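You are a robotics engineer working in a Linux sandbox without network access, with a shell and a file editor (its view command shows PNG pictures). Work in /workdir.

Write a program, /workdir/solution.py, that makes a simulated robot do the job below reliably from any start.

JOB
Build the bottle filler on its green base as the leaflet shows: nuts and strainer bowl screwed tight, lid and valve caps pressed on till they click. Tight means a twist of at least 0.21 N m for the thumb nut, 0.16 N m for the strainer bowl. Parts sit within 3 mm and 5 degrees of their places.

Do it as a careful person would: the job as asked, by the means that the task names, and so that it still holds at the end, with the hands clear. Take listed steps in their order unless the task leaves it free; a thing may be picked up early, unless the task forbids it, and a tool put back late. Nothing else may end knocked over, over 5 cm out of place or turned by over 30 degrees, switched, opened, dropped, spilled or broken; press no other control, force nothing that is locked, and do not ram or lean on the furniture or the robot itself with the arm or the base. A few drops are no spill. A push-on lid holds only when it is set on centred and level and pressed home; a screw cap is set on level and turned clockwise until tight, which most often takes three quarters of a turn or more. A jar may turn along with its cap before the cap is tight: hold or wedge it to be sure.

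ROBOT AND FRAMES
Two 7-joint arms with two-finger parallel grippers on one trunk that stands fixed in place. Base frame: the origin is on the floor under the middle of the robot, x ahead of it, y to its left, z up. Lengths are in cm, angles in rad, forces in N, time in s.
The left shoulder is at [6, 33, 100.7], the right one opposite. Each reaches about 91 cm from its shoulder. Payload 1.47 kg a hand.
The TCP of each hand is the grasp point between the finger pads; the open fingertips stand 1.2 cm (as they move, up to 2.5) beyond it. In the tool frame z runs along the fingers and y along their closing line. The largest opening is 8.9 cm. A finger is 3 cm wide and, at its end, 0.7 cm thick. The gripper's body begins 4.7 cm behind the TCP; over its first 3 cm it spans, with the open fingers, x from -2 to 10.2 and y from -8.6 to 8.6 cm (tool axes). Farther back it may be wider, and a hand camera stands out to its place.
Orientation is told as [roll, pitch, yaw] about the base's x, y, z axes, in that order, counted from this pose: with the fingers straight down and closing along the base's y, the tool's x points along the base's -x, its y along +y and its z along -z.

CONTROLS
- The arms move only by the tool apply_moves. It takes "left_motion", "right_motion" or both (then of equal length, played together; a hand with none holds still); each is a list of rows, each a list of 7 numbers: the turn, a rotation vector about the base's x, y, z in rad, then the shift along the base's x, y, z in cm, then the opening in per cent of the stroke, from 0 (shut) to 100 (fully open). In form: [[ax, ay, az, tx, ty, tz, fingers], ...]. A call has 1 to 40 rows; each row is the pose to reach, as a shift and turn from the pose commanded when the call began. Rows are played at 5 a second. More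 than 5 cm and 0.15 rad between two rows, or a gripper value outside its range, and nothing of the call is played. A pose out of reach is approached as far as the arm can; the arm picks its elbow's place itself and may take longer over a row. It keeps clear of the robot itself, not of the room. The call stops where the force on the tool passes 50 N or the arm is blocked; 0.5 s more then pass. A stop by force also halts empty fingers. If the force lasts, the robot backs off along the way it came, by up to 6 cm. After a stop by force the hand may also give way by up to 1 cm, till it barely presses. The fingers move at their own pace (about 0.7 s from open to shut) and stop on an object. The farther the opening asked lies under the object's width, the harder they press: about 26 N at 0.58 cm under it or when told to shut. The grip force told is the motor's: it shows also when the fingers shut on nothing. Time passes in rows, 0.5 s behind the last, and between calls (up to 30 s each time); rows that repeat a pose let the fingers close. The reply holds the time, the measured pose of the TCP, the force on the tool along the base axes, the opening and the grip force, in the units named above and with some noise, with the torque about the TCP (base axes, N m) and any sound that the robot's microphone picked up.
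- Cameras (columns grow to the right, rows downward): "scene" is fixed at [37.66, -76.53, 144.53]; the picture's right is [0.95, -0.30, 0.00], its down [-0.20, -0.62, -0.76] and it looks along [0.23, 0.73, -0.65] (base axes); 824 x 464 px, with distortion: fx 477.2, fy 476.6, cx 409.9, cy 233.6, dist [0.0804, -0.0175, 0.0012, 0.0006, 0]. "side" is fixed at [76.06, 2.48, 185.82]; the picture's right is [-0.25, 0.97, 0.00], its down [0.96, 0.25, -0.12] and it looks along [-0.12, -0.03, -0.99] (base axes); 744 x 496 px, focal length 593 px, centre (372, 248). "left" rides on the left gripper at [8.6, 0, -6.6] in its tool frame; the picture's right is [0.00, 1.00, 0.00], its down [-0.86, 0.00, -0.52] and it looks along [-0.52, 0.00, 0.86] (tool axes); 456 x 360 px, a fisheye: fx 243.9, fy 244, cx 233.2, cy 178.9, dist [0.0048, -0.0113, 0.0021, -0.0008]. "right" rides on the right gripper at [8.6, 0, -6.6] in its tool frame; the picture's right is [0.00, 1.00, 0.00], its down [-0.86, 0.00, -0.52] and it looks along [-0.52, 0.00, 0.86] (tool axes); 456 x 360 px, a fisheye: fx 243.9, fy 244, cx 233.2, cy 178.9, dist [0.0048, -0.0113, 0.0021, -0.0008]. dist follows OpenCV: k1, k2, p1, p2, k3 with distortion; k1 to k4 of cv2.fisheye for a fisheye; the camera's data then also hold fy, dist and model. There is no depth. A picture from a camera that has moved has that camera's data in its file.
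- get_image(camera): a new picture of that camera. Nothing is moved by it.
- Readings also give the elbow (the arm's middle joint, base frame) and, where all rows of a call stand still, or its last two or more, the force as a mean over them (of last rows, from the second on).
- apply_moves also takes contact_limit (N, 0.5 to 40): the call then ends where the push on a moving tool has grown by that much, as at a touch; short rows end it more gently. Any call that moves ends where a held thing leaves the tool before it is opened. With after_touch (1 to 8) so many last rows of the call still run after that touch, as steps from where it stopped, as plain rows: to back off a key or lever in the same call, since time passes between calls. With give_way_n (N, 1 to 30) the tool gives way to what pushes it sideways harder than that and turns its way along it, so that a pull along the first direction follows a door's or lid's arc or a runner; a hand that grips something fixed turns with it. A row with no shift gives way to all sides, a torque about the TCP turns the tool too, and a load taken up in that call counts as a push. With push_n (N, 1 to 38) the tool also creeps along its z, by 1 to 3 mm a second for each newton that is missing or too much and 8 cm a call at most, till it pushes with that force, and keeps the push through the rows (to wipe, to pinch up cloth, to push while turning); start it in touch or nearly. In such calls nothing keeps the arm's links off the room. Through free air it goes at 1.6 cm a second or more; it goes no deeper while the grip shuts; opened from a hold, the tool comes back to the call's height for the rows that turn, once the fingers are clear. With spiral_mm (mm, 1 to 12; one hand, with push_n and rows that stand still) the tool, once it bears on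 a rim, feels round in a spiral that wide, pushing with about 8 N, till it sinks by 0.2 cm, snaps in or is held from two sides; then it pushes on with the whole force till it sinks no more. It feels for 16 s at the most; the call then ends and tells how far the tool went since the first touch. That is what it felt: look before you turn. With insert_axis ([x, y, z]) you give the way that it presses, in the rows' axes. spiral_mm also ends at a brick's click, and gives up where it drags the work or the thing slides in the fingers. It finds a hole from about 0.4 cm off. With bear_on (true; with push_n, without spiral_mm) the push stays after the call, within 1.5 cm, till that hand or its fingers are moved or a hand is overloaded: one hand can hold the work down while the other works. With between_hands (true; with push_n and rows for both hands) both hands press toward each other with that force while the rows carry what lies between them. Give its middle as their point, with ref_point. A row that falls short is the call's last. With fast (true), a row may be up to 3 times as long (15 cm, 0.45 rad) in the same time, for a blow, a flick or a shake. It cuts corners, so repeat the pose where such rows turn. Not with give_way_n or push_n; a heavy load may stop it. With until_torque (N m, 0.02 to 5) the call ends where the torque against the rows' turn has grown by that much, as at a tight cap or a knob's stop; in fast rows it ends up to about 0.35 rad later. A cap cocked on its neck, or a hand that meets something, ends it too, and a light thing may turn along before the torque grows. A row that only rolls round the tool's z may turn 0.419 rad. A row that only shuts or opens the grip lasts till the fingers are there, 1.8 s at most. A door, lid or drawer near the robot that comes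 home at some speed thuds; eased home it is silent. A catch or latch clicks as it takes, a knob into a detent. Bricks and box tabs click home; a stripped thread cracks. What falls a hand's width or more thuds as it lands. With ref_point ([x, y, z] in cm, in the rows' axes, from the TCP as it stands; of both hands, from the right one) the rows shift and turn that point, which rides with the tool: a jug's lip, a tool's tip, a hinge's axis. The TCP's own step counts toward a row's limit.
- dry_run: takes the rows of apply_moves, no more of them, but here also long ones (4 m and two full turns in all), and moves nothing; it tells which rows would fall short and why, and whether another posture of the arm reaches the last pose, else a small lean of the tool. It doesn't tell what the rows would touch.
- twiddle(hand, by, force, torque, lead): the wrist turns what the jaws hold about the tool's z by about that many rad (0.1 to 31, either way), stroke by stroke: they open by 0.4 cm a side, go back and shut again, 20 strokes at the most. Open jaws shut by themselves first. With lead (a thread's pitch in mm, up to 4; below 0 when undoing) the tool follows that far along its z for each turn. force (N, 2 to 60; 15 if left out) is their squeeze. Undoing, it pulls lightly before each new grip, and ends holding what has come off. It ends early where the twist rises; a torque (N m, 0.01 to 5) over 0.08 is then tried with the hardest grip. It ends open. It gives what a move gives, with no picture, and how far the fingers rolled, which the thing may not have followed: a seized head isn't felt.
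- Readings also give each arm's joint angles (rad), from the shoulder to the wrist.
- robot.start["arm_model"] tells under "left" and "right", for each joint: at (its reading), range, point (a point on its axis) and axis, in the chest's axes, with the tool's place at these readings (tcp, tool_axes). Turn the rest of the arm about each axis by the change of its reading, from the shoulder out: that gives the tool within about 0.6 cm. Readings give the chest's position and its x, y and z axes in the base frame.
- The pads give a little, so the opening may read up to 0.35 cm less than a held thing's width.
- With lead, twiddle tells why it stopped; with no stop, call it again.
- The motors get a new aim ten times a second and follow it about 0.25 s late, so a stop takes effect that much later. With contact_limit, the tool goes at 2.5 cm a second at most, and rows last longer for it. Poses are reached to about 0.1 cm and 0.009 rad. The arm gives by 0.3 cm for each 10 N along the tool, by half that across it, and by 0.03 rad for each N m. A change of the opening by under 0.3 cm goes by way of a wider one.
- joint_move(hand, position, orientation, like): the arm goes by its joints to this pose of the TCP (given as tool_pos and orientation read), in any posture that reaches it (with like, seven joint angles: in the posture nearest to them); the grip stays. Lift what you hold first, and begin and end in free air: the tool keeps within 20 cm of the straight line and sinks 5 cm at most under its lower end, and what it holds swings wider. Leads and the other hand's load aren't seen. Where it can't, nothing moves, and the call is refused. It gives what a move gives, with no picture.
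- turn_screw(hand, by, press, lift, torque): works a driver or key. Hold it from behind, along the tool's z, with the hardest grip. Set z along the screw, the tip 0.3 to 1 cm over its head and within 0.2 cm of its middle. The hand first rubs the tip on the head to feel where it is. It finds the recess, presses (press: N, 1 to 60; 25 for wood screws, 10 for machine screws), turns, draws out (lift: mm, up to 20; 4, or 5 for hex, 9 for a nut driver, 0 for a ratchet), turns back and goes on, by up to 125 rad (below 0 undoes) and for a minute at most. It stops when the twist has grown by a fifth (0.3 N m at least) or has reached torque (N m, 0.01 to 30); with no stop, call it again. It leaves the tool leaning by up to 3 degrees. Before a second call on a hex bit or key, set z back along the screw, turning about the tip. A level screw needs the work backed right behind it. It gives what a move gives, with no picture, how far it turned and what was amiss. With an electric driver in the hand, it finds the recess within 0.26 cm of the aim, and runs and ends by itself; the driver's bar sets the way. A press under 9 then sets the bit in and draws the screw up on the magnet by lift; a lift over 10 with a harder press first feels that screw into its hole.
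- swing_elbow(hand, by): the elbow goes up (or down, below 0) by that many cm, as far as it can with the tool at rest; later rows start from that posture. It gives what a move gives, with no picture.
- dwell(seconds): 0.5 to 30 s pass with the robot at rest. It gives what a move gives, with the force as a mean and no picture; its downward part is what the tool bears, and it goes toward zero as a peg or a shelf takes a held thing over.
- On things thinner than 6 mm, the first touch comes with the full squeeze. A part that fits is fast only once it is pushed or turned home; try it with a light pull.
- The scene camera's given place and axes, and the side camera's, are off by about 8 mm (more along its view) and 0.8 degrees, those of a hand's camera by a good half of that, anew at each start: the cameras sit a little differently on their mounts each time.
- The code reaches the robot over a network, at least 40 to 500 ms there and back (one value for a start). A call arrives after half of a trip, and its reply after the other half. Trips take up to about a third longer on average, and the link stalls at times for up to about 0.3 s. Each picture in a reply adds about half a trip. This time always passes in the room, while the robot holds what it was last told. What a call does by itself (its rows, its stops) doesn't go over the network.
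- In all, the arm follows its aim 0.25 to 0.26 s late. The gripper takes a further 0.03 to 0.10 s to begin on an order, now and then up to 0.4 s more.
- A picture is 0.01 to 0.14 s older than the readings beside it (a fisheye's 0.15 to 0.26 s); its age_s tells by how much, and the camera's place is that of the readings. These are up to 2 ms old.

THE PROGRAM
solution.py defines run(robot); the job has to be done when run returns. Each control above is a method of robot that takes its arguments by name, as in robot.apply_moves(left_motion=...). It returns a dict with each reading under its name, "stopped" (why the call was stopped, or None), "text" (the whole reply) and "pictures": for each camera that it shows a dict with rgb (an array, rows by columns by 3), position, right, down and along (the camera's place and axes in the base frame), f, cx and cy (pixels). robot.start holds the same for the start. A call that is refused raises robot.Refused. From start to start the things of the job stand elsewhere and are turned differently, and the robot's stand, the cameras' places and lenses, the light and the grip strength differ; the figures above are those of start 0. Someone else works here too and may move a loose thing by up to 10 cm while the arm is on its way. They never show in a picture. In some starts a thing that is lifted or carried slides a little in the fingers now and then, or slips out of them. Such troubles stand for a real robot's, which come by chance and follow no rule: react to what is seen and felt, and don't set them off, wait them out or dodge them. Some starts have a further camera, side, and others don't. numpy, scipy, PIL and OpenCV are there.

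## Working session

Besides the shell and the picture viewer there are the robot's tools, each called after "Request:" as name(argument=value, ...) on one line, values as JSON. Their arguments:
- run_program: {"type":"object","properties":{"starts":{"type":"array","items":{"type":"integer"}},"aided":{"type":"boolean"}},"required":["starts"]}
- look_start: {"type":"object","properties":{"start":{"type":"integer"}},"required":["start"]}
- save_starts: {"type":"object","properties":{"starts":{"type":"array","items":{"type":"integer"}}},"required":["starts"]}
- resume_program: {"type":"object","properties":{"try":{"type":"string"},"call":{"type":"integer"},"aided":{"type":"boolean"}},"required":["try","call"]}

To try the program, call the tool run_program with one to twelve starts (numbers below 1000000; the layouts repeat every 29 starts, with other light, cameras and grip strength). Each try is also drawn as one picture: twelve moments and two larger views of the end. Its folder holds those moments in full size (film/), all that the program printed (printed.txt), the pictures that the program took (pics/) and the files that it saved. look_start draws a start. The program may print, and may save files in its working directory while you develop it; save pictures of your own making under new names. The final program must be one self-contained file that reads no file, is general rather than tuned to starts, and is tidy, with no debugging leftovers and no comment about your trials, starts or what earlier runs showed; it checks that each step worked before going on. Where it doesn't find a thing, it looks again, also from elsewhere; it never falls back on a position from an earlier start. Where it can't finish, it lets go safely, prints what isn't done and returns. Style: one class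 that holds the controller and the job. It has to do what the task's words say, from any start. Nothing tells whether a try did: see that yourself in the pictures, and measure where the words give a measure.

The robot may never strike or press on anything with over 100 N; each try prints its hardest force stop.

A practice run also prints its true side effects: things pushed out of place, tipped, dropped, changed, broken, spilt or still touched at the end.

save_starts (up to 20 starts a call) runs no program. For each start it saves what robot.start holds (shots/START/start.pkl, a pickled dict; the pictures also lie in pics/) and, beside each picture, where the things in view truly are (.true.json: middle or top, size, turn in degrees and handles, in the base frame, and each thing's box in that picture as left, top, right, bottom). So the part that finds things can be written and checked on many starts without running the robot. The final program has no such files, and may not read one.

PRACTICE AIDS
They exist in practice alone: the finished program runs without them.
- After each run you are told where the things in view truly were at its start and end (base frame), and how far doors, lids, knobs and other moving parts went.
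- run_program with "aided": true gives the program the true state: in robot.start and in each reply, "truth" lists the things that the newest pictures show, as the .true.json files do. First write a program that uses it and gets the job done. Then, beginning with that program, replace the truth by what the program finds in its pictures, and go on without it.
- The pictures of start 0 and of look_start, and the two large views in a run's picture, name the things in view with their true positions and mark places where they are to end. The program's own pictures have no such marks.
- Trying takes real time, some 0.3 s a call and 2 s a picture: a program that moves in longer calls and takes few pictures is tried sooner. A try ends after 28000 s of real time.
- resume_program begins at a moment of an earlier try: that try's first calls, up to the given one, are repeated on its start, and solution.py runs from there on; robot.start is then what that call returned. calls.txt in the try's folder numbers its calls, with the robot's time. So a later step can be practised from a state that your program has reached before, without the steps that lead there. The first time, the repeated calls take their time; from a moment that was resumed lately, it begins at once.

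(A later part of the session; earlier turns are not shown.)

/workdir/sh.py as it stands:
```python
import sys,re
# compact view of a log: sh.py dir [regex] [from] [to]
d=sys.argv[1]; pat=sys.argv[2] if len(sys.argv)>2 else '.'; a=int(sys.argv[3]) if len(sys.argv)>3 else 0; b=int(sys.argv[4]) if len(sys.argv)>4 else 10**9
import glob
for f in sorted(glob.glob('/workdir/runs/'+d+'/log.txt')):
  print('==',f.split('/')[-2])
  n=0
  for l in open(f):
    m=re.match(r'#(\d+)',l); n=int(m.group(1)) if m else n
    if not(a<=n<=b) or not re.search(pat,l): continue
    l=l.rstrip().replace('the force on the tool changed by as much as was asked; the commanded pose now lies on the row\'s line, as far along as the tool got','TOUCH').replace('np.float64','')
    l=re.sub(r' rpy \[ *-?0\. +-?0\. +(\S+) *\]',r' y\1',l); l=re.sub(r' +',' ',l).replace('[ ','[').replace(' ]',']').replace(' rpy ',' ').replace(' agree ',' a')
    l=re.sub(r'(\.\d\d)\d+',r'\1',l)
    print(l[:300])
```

Request:
run_program(starts=[63,64,65,66], aided=true)

```text
start 63: the program ran to its end; ended at 967 s after 558 calls; force stops 0; side effects: none; picture: runs/033_start63/film.png
truly, at the start (base frame, cm): drip pan middle [58.2, 31.4, 74.9], turned -89.0 degrees; bottle nest middle [66.4, 33.3, 75.4], turned -91.0 degrees; sample bottle middle [72.6, 36.7, 78.1], turned -93.0 degrees; sample bottle middle [72.8, 29.4, 78.1], turned -109.0 degrees; sample bottle middle [74.0, 21.2, 78.1], turned -106.0 degrees; filler column middle [73.0, -22.5, 83.1], turned -90.0 degrees; filler column middle [73.0, -27.7, 83.1], turned -90.0 degrees; manifold middle [56.0, 2.6, 75.9], turned -81.0 degrees; filling spout middle [73.0, -32.7, 79.3], turned -90.0 degrees; filling spout middle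 [73.0, -37.5, 79.3], turned -90.0 degrees; filling spout middle [73.0, -42.3, 79.3], turned -90.0 degrees; strainer middle [56.7, -28.6, 75.9], turned -95.0 degrees; thumb nut middle [85.2, 6.9, 74.8], turned -88.0 degrees; thumb nut middle [78.8, -3.5, 74.8], turned -59.0 degrees; valve cap middle [66.7, -23.6, 75.0], turned -119.0 degrees; valve cap middle [64.6, -31.2, 75.0], turned -73.0 degrees
truly, at the end (base frame, cm): drip pan middle [69.6, -2.5, 75.9], turned -90.0 degrees; bottle nest middle [69.6, -2.5, 76.8], turned 90.0 degrees; sample bottle middle [69.6, -8.0, 79.9], turned -96.0 degrees; sample bottle middle [69.6, -2.5, 79.9], turned 141.0 degrees; sample bottle middle [69.6, 3.0, 79.9], turned -101.0 degrees; filler column middle [69.5, -12.5, 83.5], turned -90.0 degrees; filler column middle [58.7, 13.8, 75.2], turned -167.0 degrees; manifold middle [56.6, -5.0, 75.5], turned -127.0 degrees; filling spout middle [73.0, -32.7, 79.3], turned -90.0 degrees; filling spout middle [73.0, -37.5, 79.3], turned -90.0 degrees; filling spout middle [73.0, -42.3, 79.3], turned -90.0 degrees; strainer middle [56.7, -28.6, 75.9], turned -95.0 degrees; thumb nut middle [65.5, 24.9, 74.8], turned -49.0 degrees; thumb nut middle [62.5, 32.5, 74.8], turned -59.0 degrees; valve cap middle [66.7, -23.6, 75.0], turned -119.0 degrees; valve cap middle [64.6, -31.2, 75.0], turned -73.0 degrees
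The fall 140 bottle [63.  4. 83.] [61.  8. 76.] lean 90
The fall 246 bottle [63. -3. 83.] [61. 15. 76.] lean 90
Trace 482 column RuntimeError('short search [array([64.,  9., 89.])]')
Trace 551 manifold RuntimeError("can't set the manifold down")
Trace 558 thumb nut RuntimeError("can't get hold of the thumb nut")
Trace 558 thumb nut RuntimeError("can't get hold of the thumb nut")
Trace 558 strainer bowl , line 1699, in add
    self.install(sort, new_seat(self.toward_plan(self.built_at(holder, y).pose @ frame((0, offset, z)), y),
                                                 ~~~~~~~~~~~~~^^^^^^^^^^^
  File "solution.py", line 1691, in built_at
    return min(self.all_of(sort, built=True), key=lambda thing: np.linalg.norm(thing.pose[:2, 3] - at[:2]))
ValueError: min() iterable argument is empty

cpu 113.83148816 sim 967.0 calls 558

start 64: the program ran to its end; ended at 4558 s after 2112 calls; force stops 0; side effects: bf sieve on the floor; picture: runs/033_start64/film.png
truly, at the start (base frame, cm): drip pan middle [56.4, 28.6, 74.9], turned -89.0 degrees; bottle nest middle [66.1, 31.0, 75.4], turned -82.0 degrees; sample bottle middle [78.5, 38.2, 78.1], turned -90.0 degrees; sample bottle middle [80.0, 29.3, 78.1], turned -87.0 degrees; sample bottle middle [75.4, 26.9, 78.1], turned -93.0 degrees; filler column middle [73.0, -22.5, 83.1], turned -90.0 degrees; filler column middle [73.0, -27.7, 83.1], turned -90.0 degrees; manifold middle [59.2, -0.9, 75.9], turned -86.0 degrees; filling spout middle [73.0, -32.7, 79.3], turned -90.0 degrees; filling spout middle [73.0, -37.5, 79.3], turned -90.0 degrees; filling spout middle [73.0, -42.3, 79.3], turned -90.0 degrees; strainer middle [56.7, -33.1, 75.9], turned -84.0 degrees; thumb nut middle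 [79.7, 17.5, 74.8], turned -68.0 degrees; thumb nut middle [78.5, 2.3, 74.8], turned -84.0 degrees; valve cap middle [66.0, -23.7, 75.0], turned -103.0 degrees; valve cap middle [66.5, -32.9, 75.0], turned -96.0 degrees
truly, at the end (base frame, cm): drip pan middle [69.6, -2.5, 75.9], turned 90.0 degrees; bottle nest middle [69.6, -2.5, 76.8], turned -89.0 degrees; sample bottle middle [69.7, -8.0, 79.9], turned -120.0 degrees; sample bottle middle [69.5, 3.0, 79.9], turned -157.0 degrees; sample bottle middle [69.7, -2.5, 79.9], turned -162.0 degrees; filler column middle [69.5, -12.5, 83.5], turned 90.0 degrees; filler column middle [69.5, 14.5, 83.5], turned -180.0 degrees; manifold middle [69.5, 1.0, 89.9], turned -90.0 degrees; filling spout middle [63.7, 0.4, 75.0], turned -14.0 degrees; filling spout middle [69.5, -2.6, 88.9], turned -126.0 degrees; filling spout middle [69.5, -8.1, 88.9], turned -74.0 degrees; strainer middle [95.0, -21.0, 2.2], turned -80.0 degrees; thumb nut middle [65.3, 24.7, 75.6], turned -180.0 degrees; thumb nut middle [59.7, 42.3, 75.6], turned -180.0 degrees; valve cap middle [69.5, -2.6, 93.0], turned -133.0 degrees; valve cap middle [16.4, -0.3, 5.6], turned -144.0 degrees
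The fall 87 drip pan [59. 30. 82.] [56. 36. 75.] lean 0
The fall 246 thumb nut [66. 25. 76.] [64. 25. 75.] lean 180
The fall 419 thumb nut [78. 10. 79.] [78.  3. 75.] lean 180
The fall 752 column [ 70. -12.  91.] [ 72. -23.  80.] lean 82
The fall 835 manifold [65.  1. 95.] [60.  1. 76.] lean 0
Trace 1161 thumb nut RuntimeError("can't fit the thumb nut")
Trace 1472 thumb nut RuntimeError("can't fit the thumb nut")
Trace 1598 strainer RuntimeError('short search []')
The fall 1677 spout [63.  3. 93.] [64.  3. 75.] lean 82
Trace 1790 spout RuntimeError("can't fit the spout")
The fall 1892 valve cap [ 60. -22.  86.] [ 59. -28.  75.] lean 0
Trace 1938 valve cap RuntimeError("can't get hold of the valve cap")
The fall 1965 valve cap [61. -7. 88.] [62. -8. 75.] lean 90
Trace 2099 valve cap RuntimeError('short search [array([69., -8., 95.])]')
cpu 482.878152174 sim 4557.0 calls 2112

start 65: the program ran to its end; ended at 3739 s after 1752 calls; force stops 0; side effects: bf knob0 on the floor; pressed on store wall with the arm or base; picture: runs/033_start65/film.png
truly, at the start (base frame, cm): drip pan middle [55.2, 32.0, 74.9], turned -90.0 degrees; bottle nest middle [67.5, 28.2, 75.4], turned -87.0 degrees; sample bottle middle [80.1, 36.4, 78.1], turned -128.0 degrees; sample bottle middle [79.4, 24.7, 78.1], turned -76.0 degrees; sample bottle middle [73.9, 28.8, 78.1], turned -95.0 degrees; filler column middle [73.0, -22.5, 83.1], turned -90.0 degrees; filler column middle [73.0, -27.7, 83.1], turned -90.0 degrees; manifold middle [58.5, 2.8, 75.9], turned -87.0 degrees; filling spout middle [73.0, -32.7, 79.3], turned -90.0 degrees; filling spout middle [73.0, -37.5, 79.3], turned -90.0 degrees; filling spout middle [73.0, -42.3, 79.3], turned -90.0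 degrees; strainer middle [56.6, -25.6, 75.9], turned -90.0 degrees; thumb nut middle [81.4, 15.2, 74.8], turned -72.0 degrees; thumb nut middle [83.5, -3.3, 74.8], turned -85.0 degrees; valve cap middle [67.9, -19.5, 75.0], turned -90.0 degrees; valve cap middle [65.4, -27.5, 75.0], turned -114.0 degrees
truly, at the end (base frame, cm): drip pan middle [69.5, -2.5, 75.9], turned -89.0 degrees; bottle nest middle [69.6, -2.4, 76.8], turned -89.0 degrees; sample bottle middle [69.5, 3.0, 79.9], turned 163.0 degrees; sample bottle middle [69.7, -7.9, 79.9], turned -95.0 degrees; sample bottle middle [69.6, -2.4, 79.9], turned -135.0 degrees; filler column middle [69.5, -12.5, 83.5], turned -92.0 degrees; filler column middle [69.5, 14.5, 83.5], turned 179.0 degrees; manifold middle [69.5, 1.0, 89.9], turned -90.0 degrees; filling spout middle [59.5, 22.6, 75.0], turned -6.0 degrees; filling spout middle [69.5, -2.5, 88.9], turned -131.0 degrees; filling spout middle [69.6, -8.0, 88.9], turned 124.0 degrees; strainer middle [69.4, 8.8, 94.4], turned -119.0 degrees; thumb nut middle [69.5, -12.5, 91.4], turned 164.0 degrees; thumb nut middle [69.5, 14.5, 91.4], turned 11.0 degrees; valve cap middle [21.9, -217.7, 1.5], turned -90.0 degrees; valve cap middle [70.2, 5.2, 91.6], turned -96.0 degrees
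The fall 117 bottle nest [69. 11. 86.] [69. 13. 80.] lean 0
The fall 450 thumb nut [69. 31. 78.] [62. 28. 75.] lean 0
The fall 519 thumb nut [ 61. -12.  96.] [60. -5. 75.] lean 180
The fall 725 strainer bowl [61. -3. 84.] [58. -4. 77.] lean 90
The fall 856 lid [59.  9. 98.] [60.  8. 76.] lean 0
The fall 919 spout [61.  3. 95.] [60.  3. 75.] lean 82
Trace 1190 spout RuntimeError("can't fit the spout")
The fall 1244 spout [63. -8. 95.] [60. -9. 75.] lean 82
Trace 1624 valve cap RuntimeError("can't fit the valve cap")
The fall 1651 valve cap [ 63. -20.  86.] [ 62. -27.  75.] lean 0
Trace 1741 valve cap RuntimeError('short search [array([ 70., -13.,  99.])]')
cpu 248.500761845 sim 3737.9 calls 1752

start 66: the program ran to its end; ended at 143 s after 89 calls; force stops 0; side effects: none; picture: runs/033_start66/film.png
truly, at the start (base frame, cm): drip pan middle [56.1, 31.4, 74.9], turned -97.0 degrees; bottle nest middle [65.5, 31.5, 75.4], turned -89.0 degrees; sample bottle middle [77.3, 38.4, 78.1], turned -103.0 degrees; sample bottle middle [71.8, 34.2, 78.1], turned -67.0 degrees; sample bottle middle [72.8, 25.2, 78.1], turned -113.0 degrees; filler column middle [73.0, -22.5, 83.1], turned -90.0 degrees; filler column middle [73.0, -27.7, 83.1], turned -90.0 degrees; manifold middle [58.6, 2.3, 75.9], turned -90.0 degrees; filling spout middle [73.0, -32.7, 79.3], turned -90.0 degrees; filling spout middle [73.0, -37.5, 79.3], turned -90.0 degrees; filling spout middle [73.0, -42.3, 79.3], turned -90.0 degrees; strainer middle [57.3, -32.9, 75.9], turned -68.0 degrees; thumb nut middle [82.8, 9.2, 74.8], turned -115.0 degrees; thumb nut middle [78.0, 1.0, 74.8], turned -72.0 degrees; valve cap middle [64.0, -19.8, 75.0], turned -106.0 degrees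; valve cap middle [65.4, -28.7, 75.0], turned -116.0 degrees
truly, at the end (base frame, cm): drip pan middle [59.0, 30.4, 74.9], turned -94.0 degrees; bottle nest middle [65.5, 31.5, 75.4], turned -89.0 degrees; sample bottle middle [77.3, 38.4, 78.1], turned -103.0 degrees; sample bottle middle [71.8, 34.2, 78.1], turned -67.0 degrees; sample bottle middle [72.8, 25.2, 78.1], turned -113.0 degrees; filler column middle [73.0, -22.5, 83.1], turned -90.0 degrees; filler column middle [73.0, -27.7, 83.1], turned -90.0 degrees; manifold middle [58.6, 2.3, 75.9], turned -90.0 degrees; filling spout middle [73.0, -32.7, 79.3], turned -90.0 degrees; filling spout middle [73.0, -37.5, 79.3], turned -90.0 degrees; filling spout middle [73.0, -42.3, 79.3], turned -90.0 degrees; strainer middle [57.3, -32.9, 75.9], turned -68.0 degrees; thumb nut middle [82.8, 9.2, 74.8], turned -115.0 degrees; thumb nut middle [78.0, 1.0, 74.8], turned -72.0 degrees; valve cap middle [64.0, -19.8, 75.0], turned -106.0 degrees; valve cap middle [65.4, -28.7, 75.0], turned -116.0 degrees
The fall 89 drip pan [62. 23. 82.] [59. 30. 75.] lean 0
Trace 89 drip pan RuntimeError("can't get hold of the drip pan")
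Trace 89 bottle nest , line 1699, in add
    self.install(sort, new_seat(self.toward_plan(self.built_at(holder, y).pose @ frame((0, offset, z)), y),
                                                 ~~~~~~~~~~~~~^^^^^^^^^^^
  File "solution.py", line 1691, in built_at
    return min(self.all_of(sort, built=True), key=lambda thing: np.linalg.norm(thing.pose[:2, 3] - at[:2]))
ValueError: min() iterable argument is empty

cpu 21.925526973 sim 142.8 calls 89
```

```bash
cd /workdir; python3 sh.py '033_start64' 'plan|DROPPED|found|anyhow|missed|gripped|placed|down|>' 225 760 | cut -c1-250 | head -90
```

```text
== 033_start64
#225 425s DROPPED thumb nut [65.56 24.96 74.85] [0.1 0. -0.2] 0.83 [65.5 25. 74.78] y0.
#246 464s anyhow thumb nut 19 [[64.33 25.15 75.68] ytr [51.6 0. 0.] a0.89 n 465] 10.89
#246 464s found thumb nut [64.33 25.15 75.68] ytr [51.6 0. 0.] {T[-0.03 -0.05 -0.03] y136 t180}
#246 464s plan left thumb nut [64.33 25.15 75.68] ytr [51.6 0. 0.] {T[-0.03 -0.05 -0.03] y136 t180} [64.28 26.81 76.53] ytr [91.6 70. -0.] [65.5 25.49 77.15] ytr [90. -20. -0.] 15.80
#254 491s missed strainer [56.77 -33.1 73.98] y0. {T[-0.07 -0. 0.02] y6 t0} 0.00
#272 527s anyhow strainer 13 [[56.77 -33.1 73.98] y0. a0.75 n 707] 7.35
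#272 527s found strainer [56.77 -33.1 73.98] y0. {T[-0.07 -0. 0.02] y6 t0}
#272 527s plan left thumb nut [64.28 25.01 75.68] ytr [51.6 0. 0.] {T[0.02 0.09 -0.03] y136 t180} [65.06 27.36 76.85] ytr [71.6 58. -0.] [65.5 22.66 77.98] ytr [90. -32. -0.] 15.32
#286 561s gripped 2.12 0.10 thumb nut [64.25 25.03 75.68] ytr [51.6 0. 0.] [[64.03 24.61 75.55] ytr [51.8 0.2 0.] a0.89 n 72]
#288 565s plan left thumb nut [64.25 25.03 75.68] ytr [51.6 0. 0.] [63.75 27.46 76.85] ytr [101.6 58. -0.] [65.5 22.66 77.98] ytr [90. -32. 0.] 14.97
#297 > stopped in row 2 (left hand): the held thing left the tool; the commanded pose is now the measured one
#298 579s gripped 2.31 0.00 thumb nut [64.07 24.66 75.68] ytr [51.6 0. 0.] [[63.99 24.89 75.57] ytr [51.5 0.1 -0.4] a0.39 n 72]
#300 583s plan left thumb nut [64.07 24.66 75.68] ytr [51.6 0. 0.] [64. 27.15 76.85] ytr [91.6 58. 0.] [65.5 22.66 77.98] ytr [90. -32. -0.] 15.83
#303 586s plan left thumb nut [64.12 23.58 75.68] ytr [51.6 0. 0.] [64.05 26.06 76.85] ytr [91.6 58. 0.] [65.5 22.66 77.98] ytr [90. -32. -0.] 15.50
#311 598s gripped 2.13 0.10 thumb nut [64.1 23.58 75.68] ytr [51.6 0. 0.] {T[0.1 -0.78 -0.03] y131 t180} [[64.15 23.58 75.73] ytr [52. -1.2 0.9] a0.32 n 68]
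#313 602s plan left thumb nut [64.1 23.58 75.68] ytr [51.6 0. 0.] {T[0.1 -0.78 -0.03] y131 t180} [64.03 26.06 76.85] ytr [91.6 58. 0.] [65.5 22.66 77.98] ytr [90. -32. -0.] 15.86
#320 > stopped in row 2 (left hand): the held thing left the tool; the commanded pose is now the measured one
#321 612s gripped 2.15 0.10 thumb nut [64.09 22.66 75.68] ytr [51.6 0. 0.] {T[0.11 -3.06 -0.03] y198 t180} [[64.1 22.71 75.69] ytr [51.7 0.8 -0.5] a0.25 n 69]
#323 616s plan left thumb nut [64.09 22.66 75.68] ytr [51.6 0. 0.] {T[0.11 -3.06 -0.03] y198 t180} [63.59 25.09 76.85] ytr [101.6 58. -0.] [65.5 22.66 77.98] ytr [90. -32. 0.] 16.26
#326 620s missed thumb nut [64.09 22.66 75.68] ytr [51.6 0. 0.] {T[0.11 -3.06 -0.03] y198 t180} 0.00
#348 664s anyhow thumb nut 19 [[64.18 19.66 75.68] ytr [117.2 -0. 0.] a0.89 n 466] 10.93
#348 664s found thumb nut [64.18 19.66 75.68] ytr [117.2 -0. 0.] {T[0.02 -0.06 -0.03] y198 t180}
#348 664s plan left thumb nut [64.18 19.66 75.68] ytr [117.2 -0. 0.] {T[0.02 -0.06 -0.03] y198 t180} [63.87 22.13 76.85] ytr [97.2 58. 0.] [65.5 22.66 77.98] ytr [90. -32. 0.] 16.81
#359 694s gripped 2.28 9.80 thumb nut [64.14 19.54 75.68] ytr [117.2 -0. 0.] {T[0.06 -0.24 -0.03] y200 t180} [[64.26 19.16 75.49] ytr [117.1 1.9 0.5] a0.81 n 72]
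#361 698s plan left thumb nut [64.14 19.54 75.68] ytr [117.2 -0. 0.] {T[0.06 -0.24 -0.03] y200 t180} [64.69 21.97 76.85] ytr [77.2 58. 0.] [65.5 22.66 77.98] ytr [90. -32. -0.] 17.80
#369 710s gripped 2.76 14.40 thumb nut [64.19 19.23 75.68] ytr [117.2 -0. 0.] {T[0.01 0.07 0.07] y200 t180} [[64.17 19.2 75.6] ytr [117.4 -0.1 -0.3] a0.94 n 82]
#379 > stopped in row 6 (left hand): TOUCH
#379 726s down thumb nut [65.54 23.82 75.48] [-89.9 50. -0.1] {T[0.05 -0.07 0.92] y-88 t89} [0.07 -0. -0.16 0.04 -0.02 -0.02] [-0.1, -0.8, 0.9]
#384 731s placed thumb nut [65.52 23.93 75.5] [-90. 90. 0.] {T[-0.22 -0.08 0.1] y-90 t90} [[65.28 23.84 75.5] [-89.8 90. 0.] a0.79 n 112] [[65.28 23.93 75.42] [0.2 89. 89.9] a0.78 n 112] [65.5 23.84 75.5] [-90. 90. 0.]
#384 731s plan left thumb nut [78.49 2.25 73.98] y0. {T[0.01 0.05 -0.03] y6 t0} [78.19 2.42 77.11] ytr [150. 20. 0.] [65.2 32.67 77.11] ytr [150. 20. 0.] 14.64
#396 757s gripped 3.12 20.50 thumb nut [78.5 2.23 73.98] y0. {T[-0. 0.07 0.07] y6 t1} [[78.54 2.24 74.] [0.1 1. 0.2] a0.74 n 66]
#398 762s DROPPED thumb nut [77.78 9.8 77.85] [-0.5 -0.1 -0.1] {T[0.72 -7.51 -3.8] y6 t1} 0.14 [78.57 7.04 77.78] [-0.1 0.1 0.]
#419 796s anyhow thumb nut 15 [[78.43 3.27 75.68] ytr [98.9 0. 0.] a0.87 n 458] 10.62
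#419 796s found thumb nut [78.43 3.27 75.68] ytr [98.9 0. 0.] {T[-0.03 -0.07 -0.03] y98 t180}
#419 796s plan left thumb nut [78.43 3.27 75.68] ytr [98.9 0. 0.] {T[-0.03 -0.07 -0.03] y98 t180} [78.04 5.73 76.85] ytr [98.9 58. -0.] [65.5 30.16 77.98] ytr [90. -32. 0.] 17.89
#428 820s gripped 2.68 13.90 thumb nut [78.37 3.15 75.68] ytr [98.9 0. 0.] {T[0.03 0.05 0.07] y97 t180} [[78.36 3.07 75.59] ytr [99. -0.6 0.1] a0.92 n 79]
#438 > stopped in row 7 (left hand): TOUCH
#438 841s down thumb nut [65.54 31.37 75.49] [0. 89.6 90.2] {T[0.07 -0.12 0.81] y90 t90} [0.35 0. 0.18 0.04 0.03 -0.01] [0.7, -0.3, 0.9]
#443 846s placed thumb nut [65.52 31.35 75.5] [-90. 90. 0.] {T[0.28 -0. 0.1] y90 t90} [[65.73 31.39 75.5] [-89.8 90. 0.] a0.79 n 111] [[65.73 31.47 75.43] [0.4 89.2 90.1] a0.82 n 111] [65.5 31.34 75.5] [-90. 90. 0.]
#443 846s plan left thumb nut [65.73 31.39 75.5] [-89.8 90. 0.] {T[0.06 -0.04 0.1] y90 t90} [65.74 34.27 77.21] ytr [269.8 -32. 0.] [64.65 33.98 76.85] ytr [120. 58. 0.] 15.20
#453 864s missed strainer [56.77 -33.1 73.98] y0. {T[-0.07 -0. 0.02] y6 t0} 0.00
#470 897s anyhow strainer 22 [[56.78 -33.08 73.98] y0. a0.77 n 707] 7.95
#470 897s found strainer [56.78 -33.08 73.98] y0. {T[-0.08 -0.02 0.02] y6 t0}
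#470 897s plan left thumb nut [65.86 31.4 75.5] [-93.8 90. 0.] {T[-0. -0.04 0.1] y90 t90} [65.67 34.27 77.21] ytr [273.8 -32. 0.] [64.65 33.98 76.85] ytr [120. 58. 0.] 16.00
#483 933s gripped 2.98 24.20 thumb nut [65.73 31.38 75.5] [-88. 90. 0.] {T[0.04 -0.02 0.] y89 t91} [[65.78 31.36 75.44] [-5.1 88.9 83.] a0.68 n 63]
#514 991s anyhow thumb nut 40 [[51.97 46.79 75.5] [31.7 90. 0.] a0.86 n 312] 7.65
#531 1031s anyhow thumb nut 13 [[53.85 45.65 75.5] [-147.1 90. 0.] a0.78 n 446] 8.15
#531 1031s found thumb nut [53.85 45.65 75.5] [-147.1 90. 0.] {T[-0.04 -0.01 0.1] y-33 t90}
#531 1031s plan left thumb nut [53.85 45.65 75.5] [-147.1 90. 0.] {T[-0.04 -0.01 0.1] y-33 t90} [52.74 46.37 77.78] ytr [147.1 -10. 0.] [59.5 42.66 77.78] ytr [90. -10. 0.] 10.51
#543 1057s gripped 3.02 19.80 thumb nut [53.82 45.54 75.5] [-146.8 90. 0.] {T[-0.01 0.1 0.] y-33 t90} [[53.77 45.59 75.43] [-0. 89.8 146.9] a0.83 n 89]
#553 > stopped in row 6 (left hand): TOUCH
#553 1074s down thumb nut [59.57 41.39 75.42] [-44.5 89.8 45.6] {T[0.03 0.06 0.97] y270 t91} [0.17 -0.17 0.15 0.07 0.05 -0.07] [-0.4, -0.3, 0.4]
#558 1079s placed thumb nut [59.54 41.36 75.5] [-90. 90. 0.] {T[0.16 0.09 0.1] y-90 t90} [[59.67 41.37 75.5] [-90. 90. 0.] a0.78 n 113] [[59.68 41.45 75.41] [0.1 89.5 90.2] a0.77 n 113] [59.5 41.34 75.5] [-90. 90. 0.]
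#558 1079s plan left thumb nut [59.67 41.37 75.5] [-90. 90. 0.] {T[0.03 0.08 0.1] y-90 t90} [59.67 43.92 77.15] ytr [270. -20. 0.] [59.5 40.85 76.53] ytr [270. 70. -0.] 18.40
#564 1091s missed strainer [56.78 -33.08 73.98] y0. {T[-0.08 -0.02 0.02] y6 t0} 0.00
#581 1123s anyhow strainer 13 [[56.76 -33.09 73.98] y0. a0.74 n 707] 7.20
#581 1123s found strainer [56.76 -33.09 73.98] y0. {T[-0.06 -0.01 0.02] y6 t0}
#581 1123s plan left thumb nut [59.72 41.51 75.5] [-90.7 90. 0.] {T[-0.01 -0.06 0.1] y-90 t90} [59.69 44.06 77.93] ytr [270.7 -20. 0.] [59.92 40.11 76.53] ytr [280. 70. 0.] 18.35
#589 1147s missed strainer [56.76 -33.09 73.98] y0. {T[-0.06 -0.01 0.02] y6 t0} 0.00
#606 1180s anyhow strainer 22 [[56.78 -33.09 73.98] y0. a0.75 n 707] 7.30
#606 1180s found strainer [56.78 -33.09 73.98] y0. {T[-0.08 -0.01 0.02] y6 t0}
#606 1180s plan left thumb nut [59.71 41.46 75.5] [-89.8 90. 0.] {T[-0.01 -0.01 0.1] y-90 t90} [59.72 44.02 77.15] ytr [269.8 -20. 0.] [59.79 40.87 76.53] ytr [280. 70. 0.] 19.13
#614 1206s missed strainer [56.78 -33.09 73.98] y0. {T[-0.08 -0.01 0.02] y6 t0} 0.00
#631 1239s anyhow strainer 22 [[56.77 -33.06 73.98] y0. a0.77 n 707] 7.92
#631 1239s found strainer [56.77 -33.06 73.98] y0. {T[-0.07 -0.04 0.02] y6 t0}
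#631 1239s plan left thumb nut [59.72 41.5 75.5] [-89.2 90. 0.] {T[-0.03 -0.05 0.1] y-90 t90} [59.76 44.06 77.15] ytr [269.2 -20. 0.] [60.33 41.07 76.53] ytr [300. 70. 0.] 18.65
#639 1265s missed strainer [56.77 -33.06 73.98] y0. {T[-0.07 -0.04 0.02] y6 t0} 0.00
#656 1298s anyhow strainer 16 [[56.75 -33.08 73.98] y0. a0.76 n 707] 7.56
#656 1298s found strainer [56.75 -33.08 73.98] y0. {T[-0.05 -0.02 0.02] y6 t0}
#656 1298s plan left thumb nut [59.71 41.52 75.5] [-89. 90. 0.] {T[-0.03 -0.07 0.1] y-90 t90} [59.76 44.07 77.15] ytr [269. -20. 0.] [60.33 41.07 76.53] ytr [300. 70. 0.] 17.78
#664 1322s missed strainer [56.75 -33.08 73.98] y0. {T[-0.05 -0.02 0.02] y6 t0} 0.00
#681 1356s anyhow strainer 18 [[56.77 -33.09 73.98] y0. a0.75 n 707] 7.50
#681 1356s found strainer [56.77 -33.09 73.98] y0. {T[-0.07 -0.01 0.02] y6 t0}
#681 1356s plan right column [73.06 -27.67 74.58] y-0.3 {T[-0.06 -0.03 0.02] y0 t0} [73.06 -28.44 88.08] ytr [269.7 35. 0.] [68.71 14.53 88.48] ytr [180. 35. 0.] 10.51
#692 1388s gripped 2.51 20.50 column [73.08 -27.71 74.58] y0. {T[-0.08 0.01 0.02] y0 t0} [[73.08 -27.63 74.25] [0.3 0. 0.1] a0.87 n 79]
#703 > stopped in row 21 (right hand): TOUCH
#703 1422s down column [69.47 14.54 74.99] y-90.1 {T[0.03 -0.14 3.91] y270 t0} [-0. -0. -0.11 -0.01 0.01 0.01] [0.7, -0.9, 0.5]
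#708 1428s placed column [69.48 14.53 74.98] y0. {T[0.02 0.07 0.02] y270 t0} [[69.49 14.51 74.98] y0. a0.81 n 114] [[69.45 14.54 74.67] [0.1 0.3 0.2] a0.96 n 114] [69.48 14.53 74.98] y0.
#708 1428s plan right column [73.09 -22.47 74.58] y-0.3 {T[-0.09 -0.03 0.02] y0 t0} [73. -22.47 87.79] ytr [179.7 5. 0.] [69.41 -12.47 88.19] ytr [180. 5. 0.] 5.13
#716 1443s gripped 2.54 19.00 column [72.92 -22.52 74.58] y0.8 {T[0.08 0.02 0.02] y1 t0} [[73.57 -22.66 74.46] [-0.1 -3. 0.8] a0.82 n 68]
#718 1447s DROPPED column [69.56 -12.3 82.06] [-0. -0.2 0.1] 0.19 [70.35 -14.98 81.31] y0.2
#736 1485s anyhow column 20 [[71.34 -14.46 78.83] [-6.3 81.2 -91.6] a0.95 n 479] 9.40
#752 1526s anyhow column 10 [[71.28 -14.42 78.96] [-6.6 81.5 -91.9] a0.88 n 494] 7.72
#752 1526s found column [71.28 -14.42 78.96] [-6.6 81.5 -91.9] {T[0.02 -0. 0.09] y0 t81}
#752 1526s plan right column [71.28 -14.42 78.96] [-6.6 81.5 -91.9] {T[0.02 -0. 0.09] y0 t81} [71.84 -20.74 81.87] ytr [94.4 -11.6 1.] [56.5 -44.45 80.68] ytr [270. 70. -0.] 11.54
```

```bash
cd /workdir; python3 sh.py '033_start64' '.' 483 495 | cut -c1-200; python3 sh.py '033_start64' 'missed' | cut -d' ' -f3-5 | sort | uniq -c; python3 sh.py '033_start64' 'plan|DROPPED|slipped |found|anyhow|missed|gripped|placed|down|>' 1472 1800 | cut -c1-250 | head -70
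```

```text
== 033_start64
#483 933s gripped 2.98 24.20 thumb nut [65.73 31.38 75.5] [-88. 90. 0.] {T[0.04 -0.02 0.] y89 t91} [[65.78 31.36 75.44] [-5.1 88.9 83.] a0.68 n 63]
#485 935s turned 0.69 0.75 [1.95 -0.06 0. 0.01 0.03 -0.24]
#485 935s held thumb nut [65.72 31.36 77.] [-90. 89.9 -1.9] {T[0.05 -0.11 -0.2] y90 t84} 2.98 [0. 0. -0. 0.13 0. 0.15] 0.69
The thumb nut slipped out of the fingers.
#490 948s slipped thumb nut [71.43 33.72 83.48] [0.2 22.3 -23.] {T[-5.93 -1.49 -7.47] y90 t84}
#491 949s elbow [23.13, 42.14, 123.24] [70.96 33.93 86.65] ytr [156.9 35.5 -0.1]
#492 951s elbow [23.39, 40.67, 123.78] [70.96 33.95 86.65] ytr [156.9 35.5 -0.1] [-0.57, 0.52, 0.57, 1.98, 0.18, 0.15, -0.72]
      1 
      1 missed strainer [56.74
      1 missed strainer [56.75
      7 missed strainer [56.76
     12 missed strainer [56.77
      9 missed strainer [56.78
      1 missed strainer [56.79
      1 missed thumb nut
== 033_start64
#1472 3193s anyhow strainer 21 [[56.79 -33.07 73.98] y0. a0.75 n 710] 7.55
#1472 3193s found strainer [56.79 -33.07 73.98] y0. {T[-0.09 -0.03 0.02] y6 t0}
#1472 3193s plan right strainer bowl [58.22 -24.12 73.98] y0. [58.05 -24.41 79.03] ytr [240. 25. 0.] [69.23 8.61 96.18] ytr [210. 25. 0.] 9.12
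#1483 3225s gripped 5.18 19.90 strainer bowl [58.22 -24.04 73.98] y0. [[58.24 -23.96 73.86] [1. -0.7 0.1] a0.84 n 185]
#1494 > stopped in row 10 (right hand): TOUCH
#1494 3247s down strainer bowl [69.56 8.79 91.1] [0.3 -0.2 -30.] [0.2 -0.35 -0.04 0.04 0.01 -0.03] [0.2, 0.3, 0.9]
#1499 3252s placed strainer bowl [69.54 8.78 91.13] y0. [[69.55 8.74 91.13] y0. a0.75 n 198] [[69.61 8.77 91.16] [0.3 -0.8 0.] a0.79 n 198] [69.52 8.78 91.13] y0.
#1508 > fingers rolled: 13.99 | strokes: 6
#1510 > fingers rolled: 4.04 | strokes: 4 | stopped: the twist at the wrist rose to the torque asked for
#1512 > fingers rolled: 0.03 | strokes: 2 | stopped: the twist at the wrist rose to the torque asked for
#1517 3371s placed strainer bowl [69.53 8.76 90.53] y0. [[69.59 8.74 90.53] y0. a0.68 n 212] [[69.72 8.75 90.62] [0.1 -1.7 0.] a0.74 n 214] [69.52 8.78 90.53] y0.
#1517 3371s plan right strainer [56.79 -33.07 73.98] y0. {T[-0.09 -0.03 0.02] y6 t0} [56.55 -33.37 79.44] ytr [230. 25. 0.] [69.21 8.56 99.29] ytr [210. 25. 0.] 10.39
#1527 3389s gripped 4.45 19.80 strainer [56.8 -33.08 73.98] y0. {T[-0.1 -0.02 0.02] y6 t0} [[56.74 -33.15 74.07] [-1.6 1.5 0.] a0.91 n 157]
#1531 > heard: thud
The strainer slipped out of the fingers.
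#1531 3400s slipped strainer [60.37 8.61 88.2] [-0.1 0.2 -9.8]
#1532 > heard: thud, thud, thud
#1556 3453s anyhow strainer 4 [[72.22 -19.64 76.92] [-0.1 76.6 -92.9] a0.96 n 26] -0.76
#1576 3499s anyhow strainer 0
#1581 3513s anyhow strainer 0
#1598 3550s anyhow strainer 10 [[71.51 -23.15 76.18] [-0.8 90. 0.] a0.70 n 161] -2.13
#1598 3550s plan right lid [63.46 -46.67 73.98] y0. [63.2 -46.82 76.8] ytr [210. 25. 0.] [69.29 8.6 98.45] ytr [210. 25. 0.] 10.00
#1609 3579s gripped 5.71 20.70 lid [63.51 -46.72 73.98] y0. [[63.51 -46.64 74.05] [0.5 -0.7 -0.1] a0.64 n 148]
#1620 > stopped in row 10 (right hand): TOUCH
#1620 3602s down lid [69.56 8.79 95.73] [0.1 0.1 -0.1] [0.09 0.05 -0.11 0.01 0.03 0.1] [1.5, 0.4, 0.7]
#1623 > heard: snap
#1627 3614s placed lid [69.62 8.8 95.63] y0. [[69.68 8.77 95.63] y0. a0.81 n 167] [[69.7 8.78 95.73] [-0.6 0.3 0.] a0.79 n 158] [69.55 8.75 95.63] y0.
#1627 3614s plan right spout [73.04 -32.67 74.98] y-0.3 {T[-0.04 -0.03 0.02] y0 t0} [72.96 -33.11 84.11] ytr [259.7 25. 0.] [69.45 2.59 93.66] ytr [260. 25. 0.] 12.46
#1635 3629s gripped 2.57 19.40 spout [73.08 -32.63 74.98] y-0.3 {T[-0.08 -0.07 0.02] y0 t0} [[73.09 -32.62 74.86] [0.2 -0.1 -0.1] a0.88 n 59]
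#1638 > heard: thud
#1638 3638s DROPPED spout [63.06 3.1 88.71] [-0.1 -0.1 -0.1] 0.64 [63.03 3.05 86.47] [0.1 -0. -0.2]
The spout slipped out of the fingers.
#1638 3638s slipped spout [63.06 3.1 88.71] [-0.1 -0.1 -0.1]
#1660 3684s anyhow spout 3 [[64.33 -0.74 74.39] [-0. 81.5 100.2] a0.81 n 322] 5.72
#1677 3718s anyhow spout 3 [[64.47 -0.71 74.39] [0. 81.5 101.1] a0.79 n 324] 5.55
#1677 3718s found spout [64.47 -0.71 74.39] [0. 81.5 101.1] {T[-0.15 0.03 -0.03] y81 t81}
#1677 3718s plan right spout [64.47 -0.71 74.39] [0. 81.5 101.1] {T[-0.15 0.03 -0.03] y81 t81} [62.42 7.48 78.15] ytr [275.3 -23. 10.8] [71.44 -30.75 83.87] ytr [129.7 58. 0.] 18.35
#1688 3744s gripped 1.73 0.50 spout [64.35 -0.71 74.39] [0. 81.5 99.9] {T[-0.01 -0.08 -0.03] y84 t82} [[64.34 -0.74 74.44] [1.1 82. 100.6] a0.88 n 42]
#1690 3748s plan right spout [64.35 -0.71 74.39] [0. 81.5 99.9] {T[-0.01 -0.08 -0.03] y84 t82} [62.46 7.51 78.15] ytr [274.2 -23. 10.8] [71.44 -30.75 83.87] ytr [129.7 58. 0.] 18.99
#1698 3760s gripped 1.72 0.70 spout [64.44 -0.68 74.39] [-0. 81.5 99.2] {T[-0.06 -0.52 0.07] y89 t85} [[64.46 -0.92 74.65] [-0.5 84. 98.3] a0.66 n 41]
#1700 3764s plan right spout [64.44 -0.68 74.39] [-0. 81.5 99.2] {T[-0.06 -0.52 0.07] y89 t85} [62.24 7.52 78.03] ytr [268. -21.5 21.3] [71.44 -30.75 83.87] ytr [129.7 58. 0.] 20.57
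#1708 3776s gripped 1.65 1.30 spout [64.2 -1.24 74.39] [0. 81.5 96.2] {T[0.16 -0.29 0.27] y97 t90} [[64.16 -1.18 74.68] [-2.3 84.6 93.] a0.80 n 40]
#1710 3779s plan right spout [64.2 -1.24 74.39] [0. 81.5 96.2] {T[0.16 -0.29 0.27] y97 t90} [62.43 7.06 78.03] ytr [265. -21.5 21.3] [71.44 -30.75 83.87] ytr [129.7 58. 0.] 22.11
#1717 > stopped in row 2 (right hand): the held thing left the tool; the commanded pose is now the measured one
#1718 3791s gripped 2.01 0.20 spout [64.58 -1.7 74.39] [0. 81.5 97.8] {T[-0.1 -0.51 -0.03] y81 t81} [[64.4 -2.03 74.71] [2.5 84.3 99.] a0.70 n 46]
#1720 3795s plan right spout [64.58 -1.7 74.39] [0. 81.5 97.8] {T[-0.1 -0.51 -0.03] y81 t81} [62.59 6.55 78.03] ytr [266.6 -21.5 21.3] [71.44 -30.75 83.87] ytr [129.7 58. 0.] 24.44
#1728 3806s gripped 1.70 0.80 spout [64.3 -2.18 74.39] [-0. 81.5 95.] {T[-0.33 -0.26 -0.03] y76 t83} [[64.42 -2.43 74.45] [0.4 82.7 95.3] a0.73 n 41]
#1730 3810s plan right spout [64.3 -2.18 74.39] [-0. 81.5 95.] {T[-0.33 -0.26 -0.03] y76 t83} [62.71 6.16 78.03] ytr [263.7 -21.5 21.3] [71.44 -30.75 83.87] ytr [129.7 58. 0.] 22.60
#1738 3822s gripped 1.71 0.70 spout [63.31 -2.29 74.39] [0. 81.5 85.9] {T[0.08 -0.35 0.07] y83 t86} [[63.23 -2.23 74.47] [-0.1 82.4 85.5] a0.57 n 42]
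#1740 3826s plan right spout [63.31 -2.29 74.39] [0. 81.5 85.9] {T[0.08 -0.35 0.07] y83 t86} [63.06 6.2 78.03] ytr [254.7 -21.5 21.3] [71.44 -30.75 83.87] ytr [129.7 58. 0.] 28.60
#1748 3837s gripped 1.62 1.40 spout [63.75 -2.71 74.39] [-0. 81.5 89.5] {T[-0.19 -0.25 -0.03] y75 t82} [[63.66 -3.02 74.65] [0.6 84.8 88.9] a0.70 n 40]
#1750 3841s plan right spout [63.75 -2.71 74.39] [-0. 81.5 89.5] {T[-0.19 -0.25 -0.03] y75 t82} [62.97 5.75 78.03] ytr [258.2 -21.5 21.3] [71.44 -30.75 83.87] ytr [129.7 58. 0.] 26.97
#1757 > stopped in row 2 (right hand): the held thing left the tool; the commanded pose is now the measured one
#1758 3852s gripped 1.64 0.00 spout [63.52 -2.87 74.39] [-0. 81.5 87.4] {T[-0.12 -0.08 -0.03] y74 t81} [[63.49 -3. 74.46] [0.5 82.4 87.6] a0.72 n 39]
#1760 3856s plan right spout [63.52 -2.87 74.39] [-0. 81.5 87.4] {T[-0.12 -0.08 -0.03] y74 t81} [63.05 5.61 78.03] ytr [256.1 -21.5 21.3] [71.44 -30.75 83.87] ytr [129.7 58. 0.] 27.78
#1768 3867s gripped 1.78 0.30 spout [63.31 -2.85 74.39] [-0. 81.5 86.2] {T[0.1 -0.29 0.07] y81 t85} [[63.62 -2.52 73.58] [-1.3 75.9 86.6] a0.89 n 44]
#1770 3871s plan right spout [63.31 -2.85 74.39] [-0. 81.5 86.2] {T[0.1 -0.29 0.07] y81 t85} [63.02 5.63 78.03] ytr [254.9 -21.5 21.3] [71.44 -30.75 83.87] ytr [129.7 58. 0.] 27.94
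#1778 3882s gripped 1.72 1.30 spout [63.63 -3.15 74.39] [-0. 81.5 88.4] {T[-0.15 -0.2 0.07] y77 t83} [[63.52 -3.34 74.62] [1.2 83.6 88.8] a0.76 n 42]
#1780 3886s plan right spout [63.63 -3.15 74.39] [-0. 81.5 88.4] {T[-0.15 -0.2 0.07] y77 t83} [63.01 5.31 78.03] ytr [257.2 -21.5 21.3] [71.8 -30.5 83.87] ytr [119.7 58. -0.] 28.97
#1788 3897s gripped 1.77 0.70 spout [63.35 -3.3 74.39] [-0. 81.5 86.2] {T[0.06 -0.35 0.17] y84 t87} [[63.62 -2.98 73.64] [-1.3 77.1 86.7] a0.80 n 44]
#1790 3901s plan right spout [73.02 -37.47 74.98] y-0.3 {T[-0.02 -0.03 0.02] y0 t0} [72.96 -37.63 83.94] ytr [249.7 10. 0.] [69.38 -2.55 93.49] ytr [210. 10. 0.] 9.27
#1798 3916s gripped 2.59 23.80 spout [73.11 -37.44 74.98] y-0.3 {T[-0.11 -0.06 0.02] y0 t0} [[73.08 -37.43 75.] [-0.3 -0. -0.1] a0.76 n 58]
```

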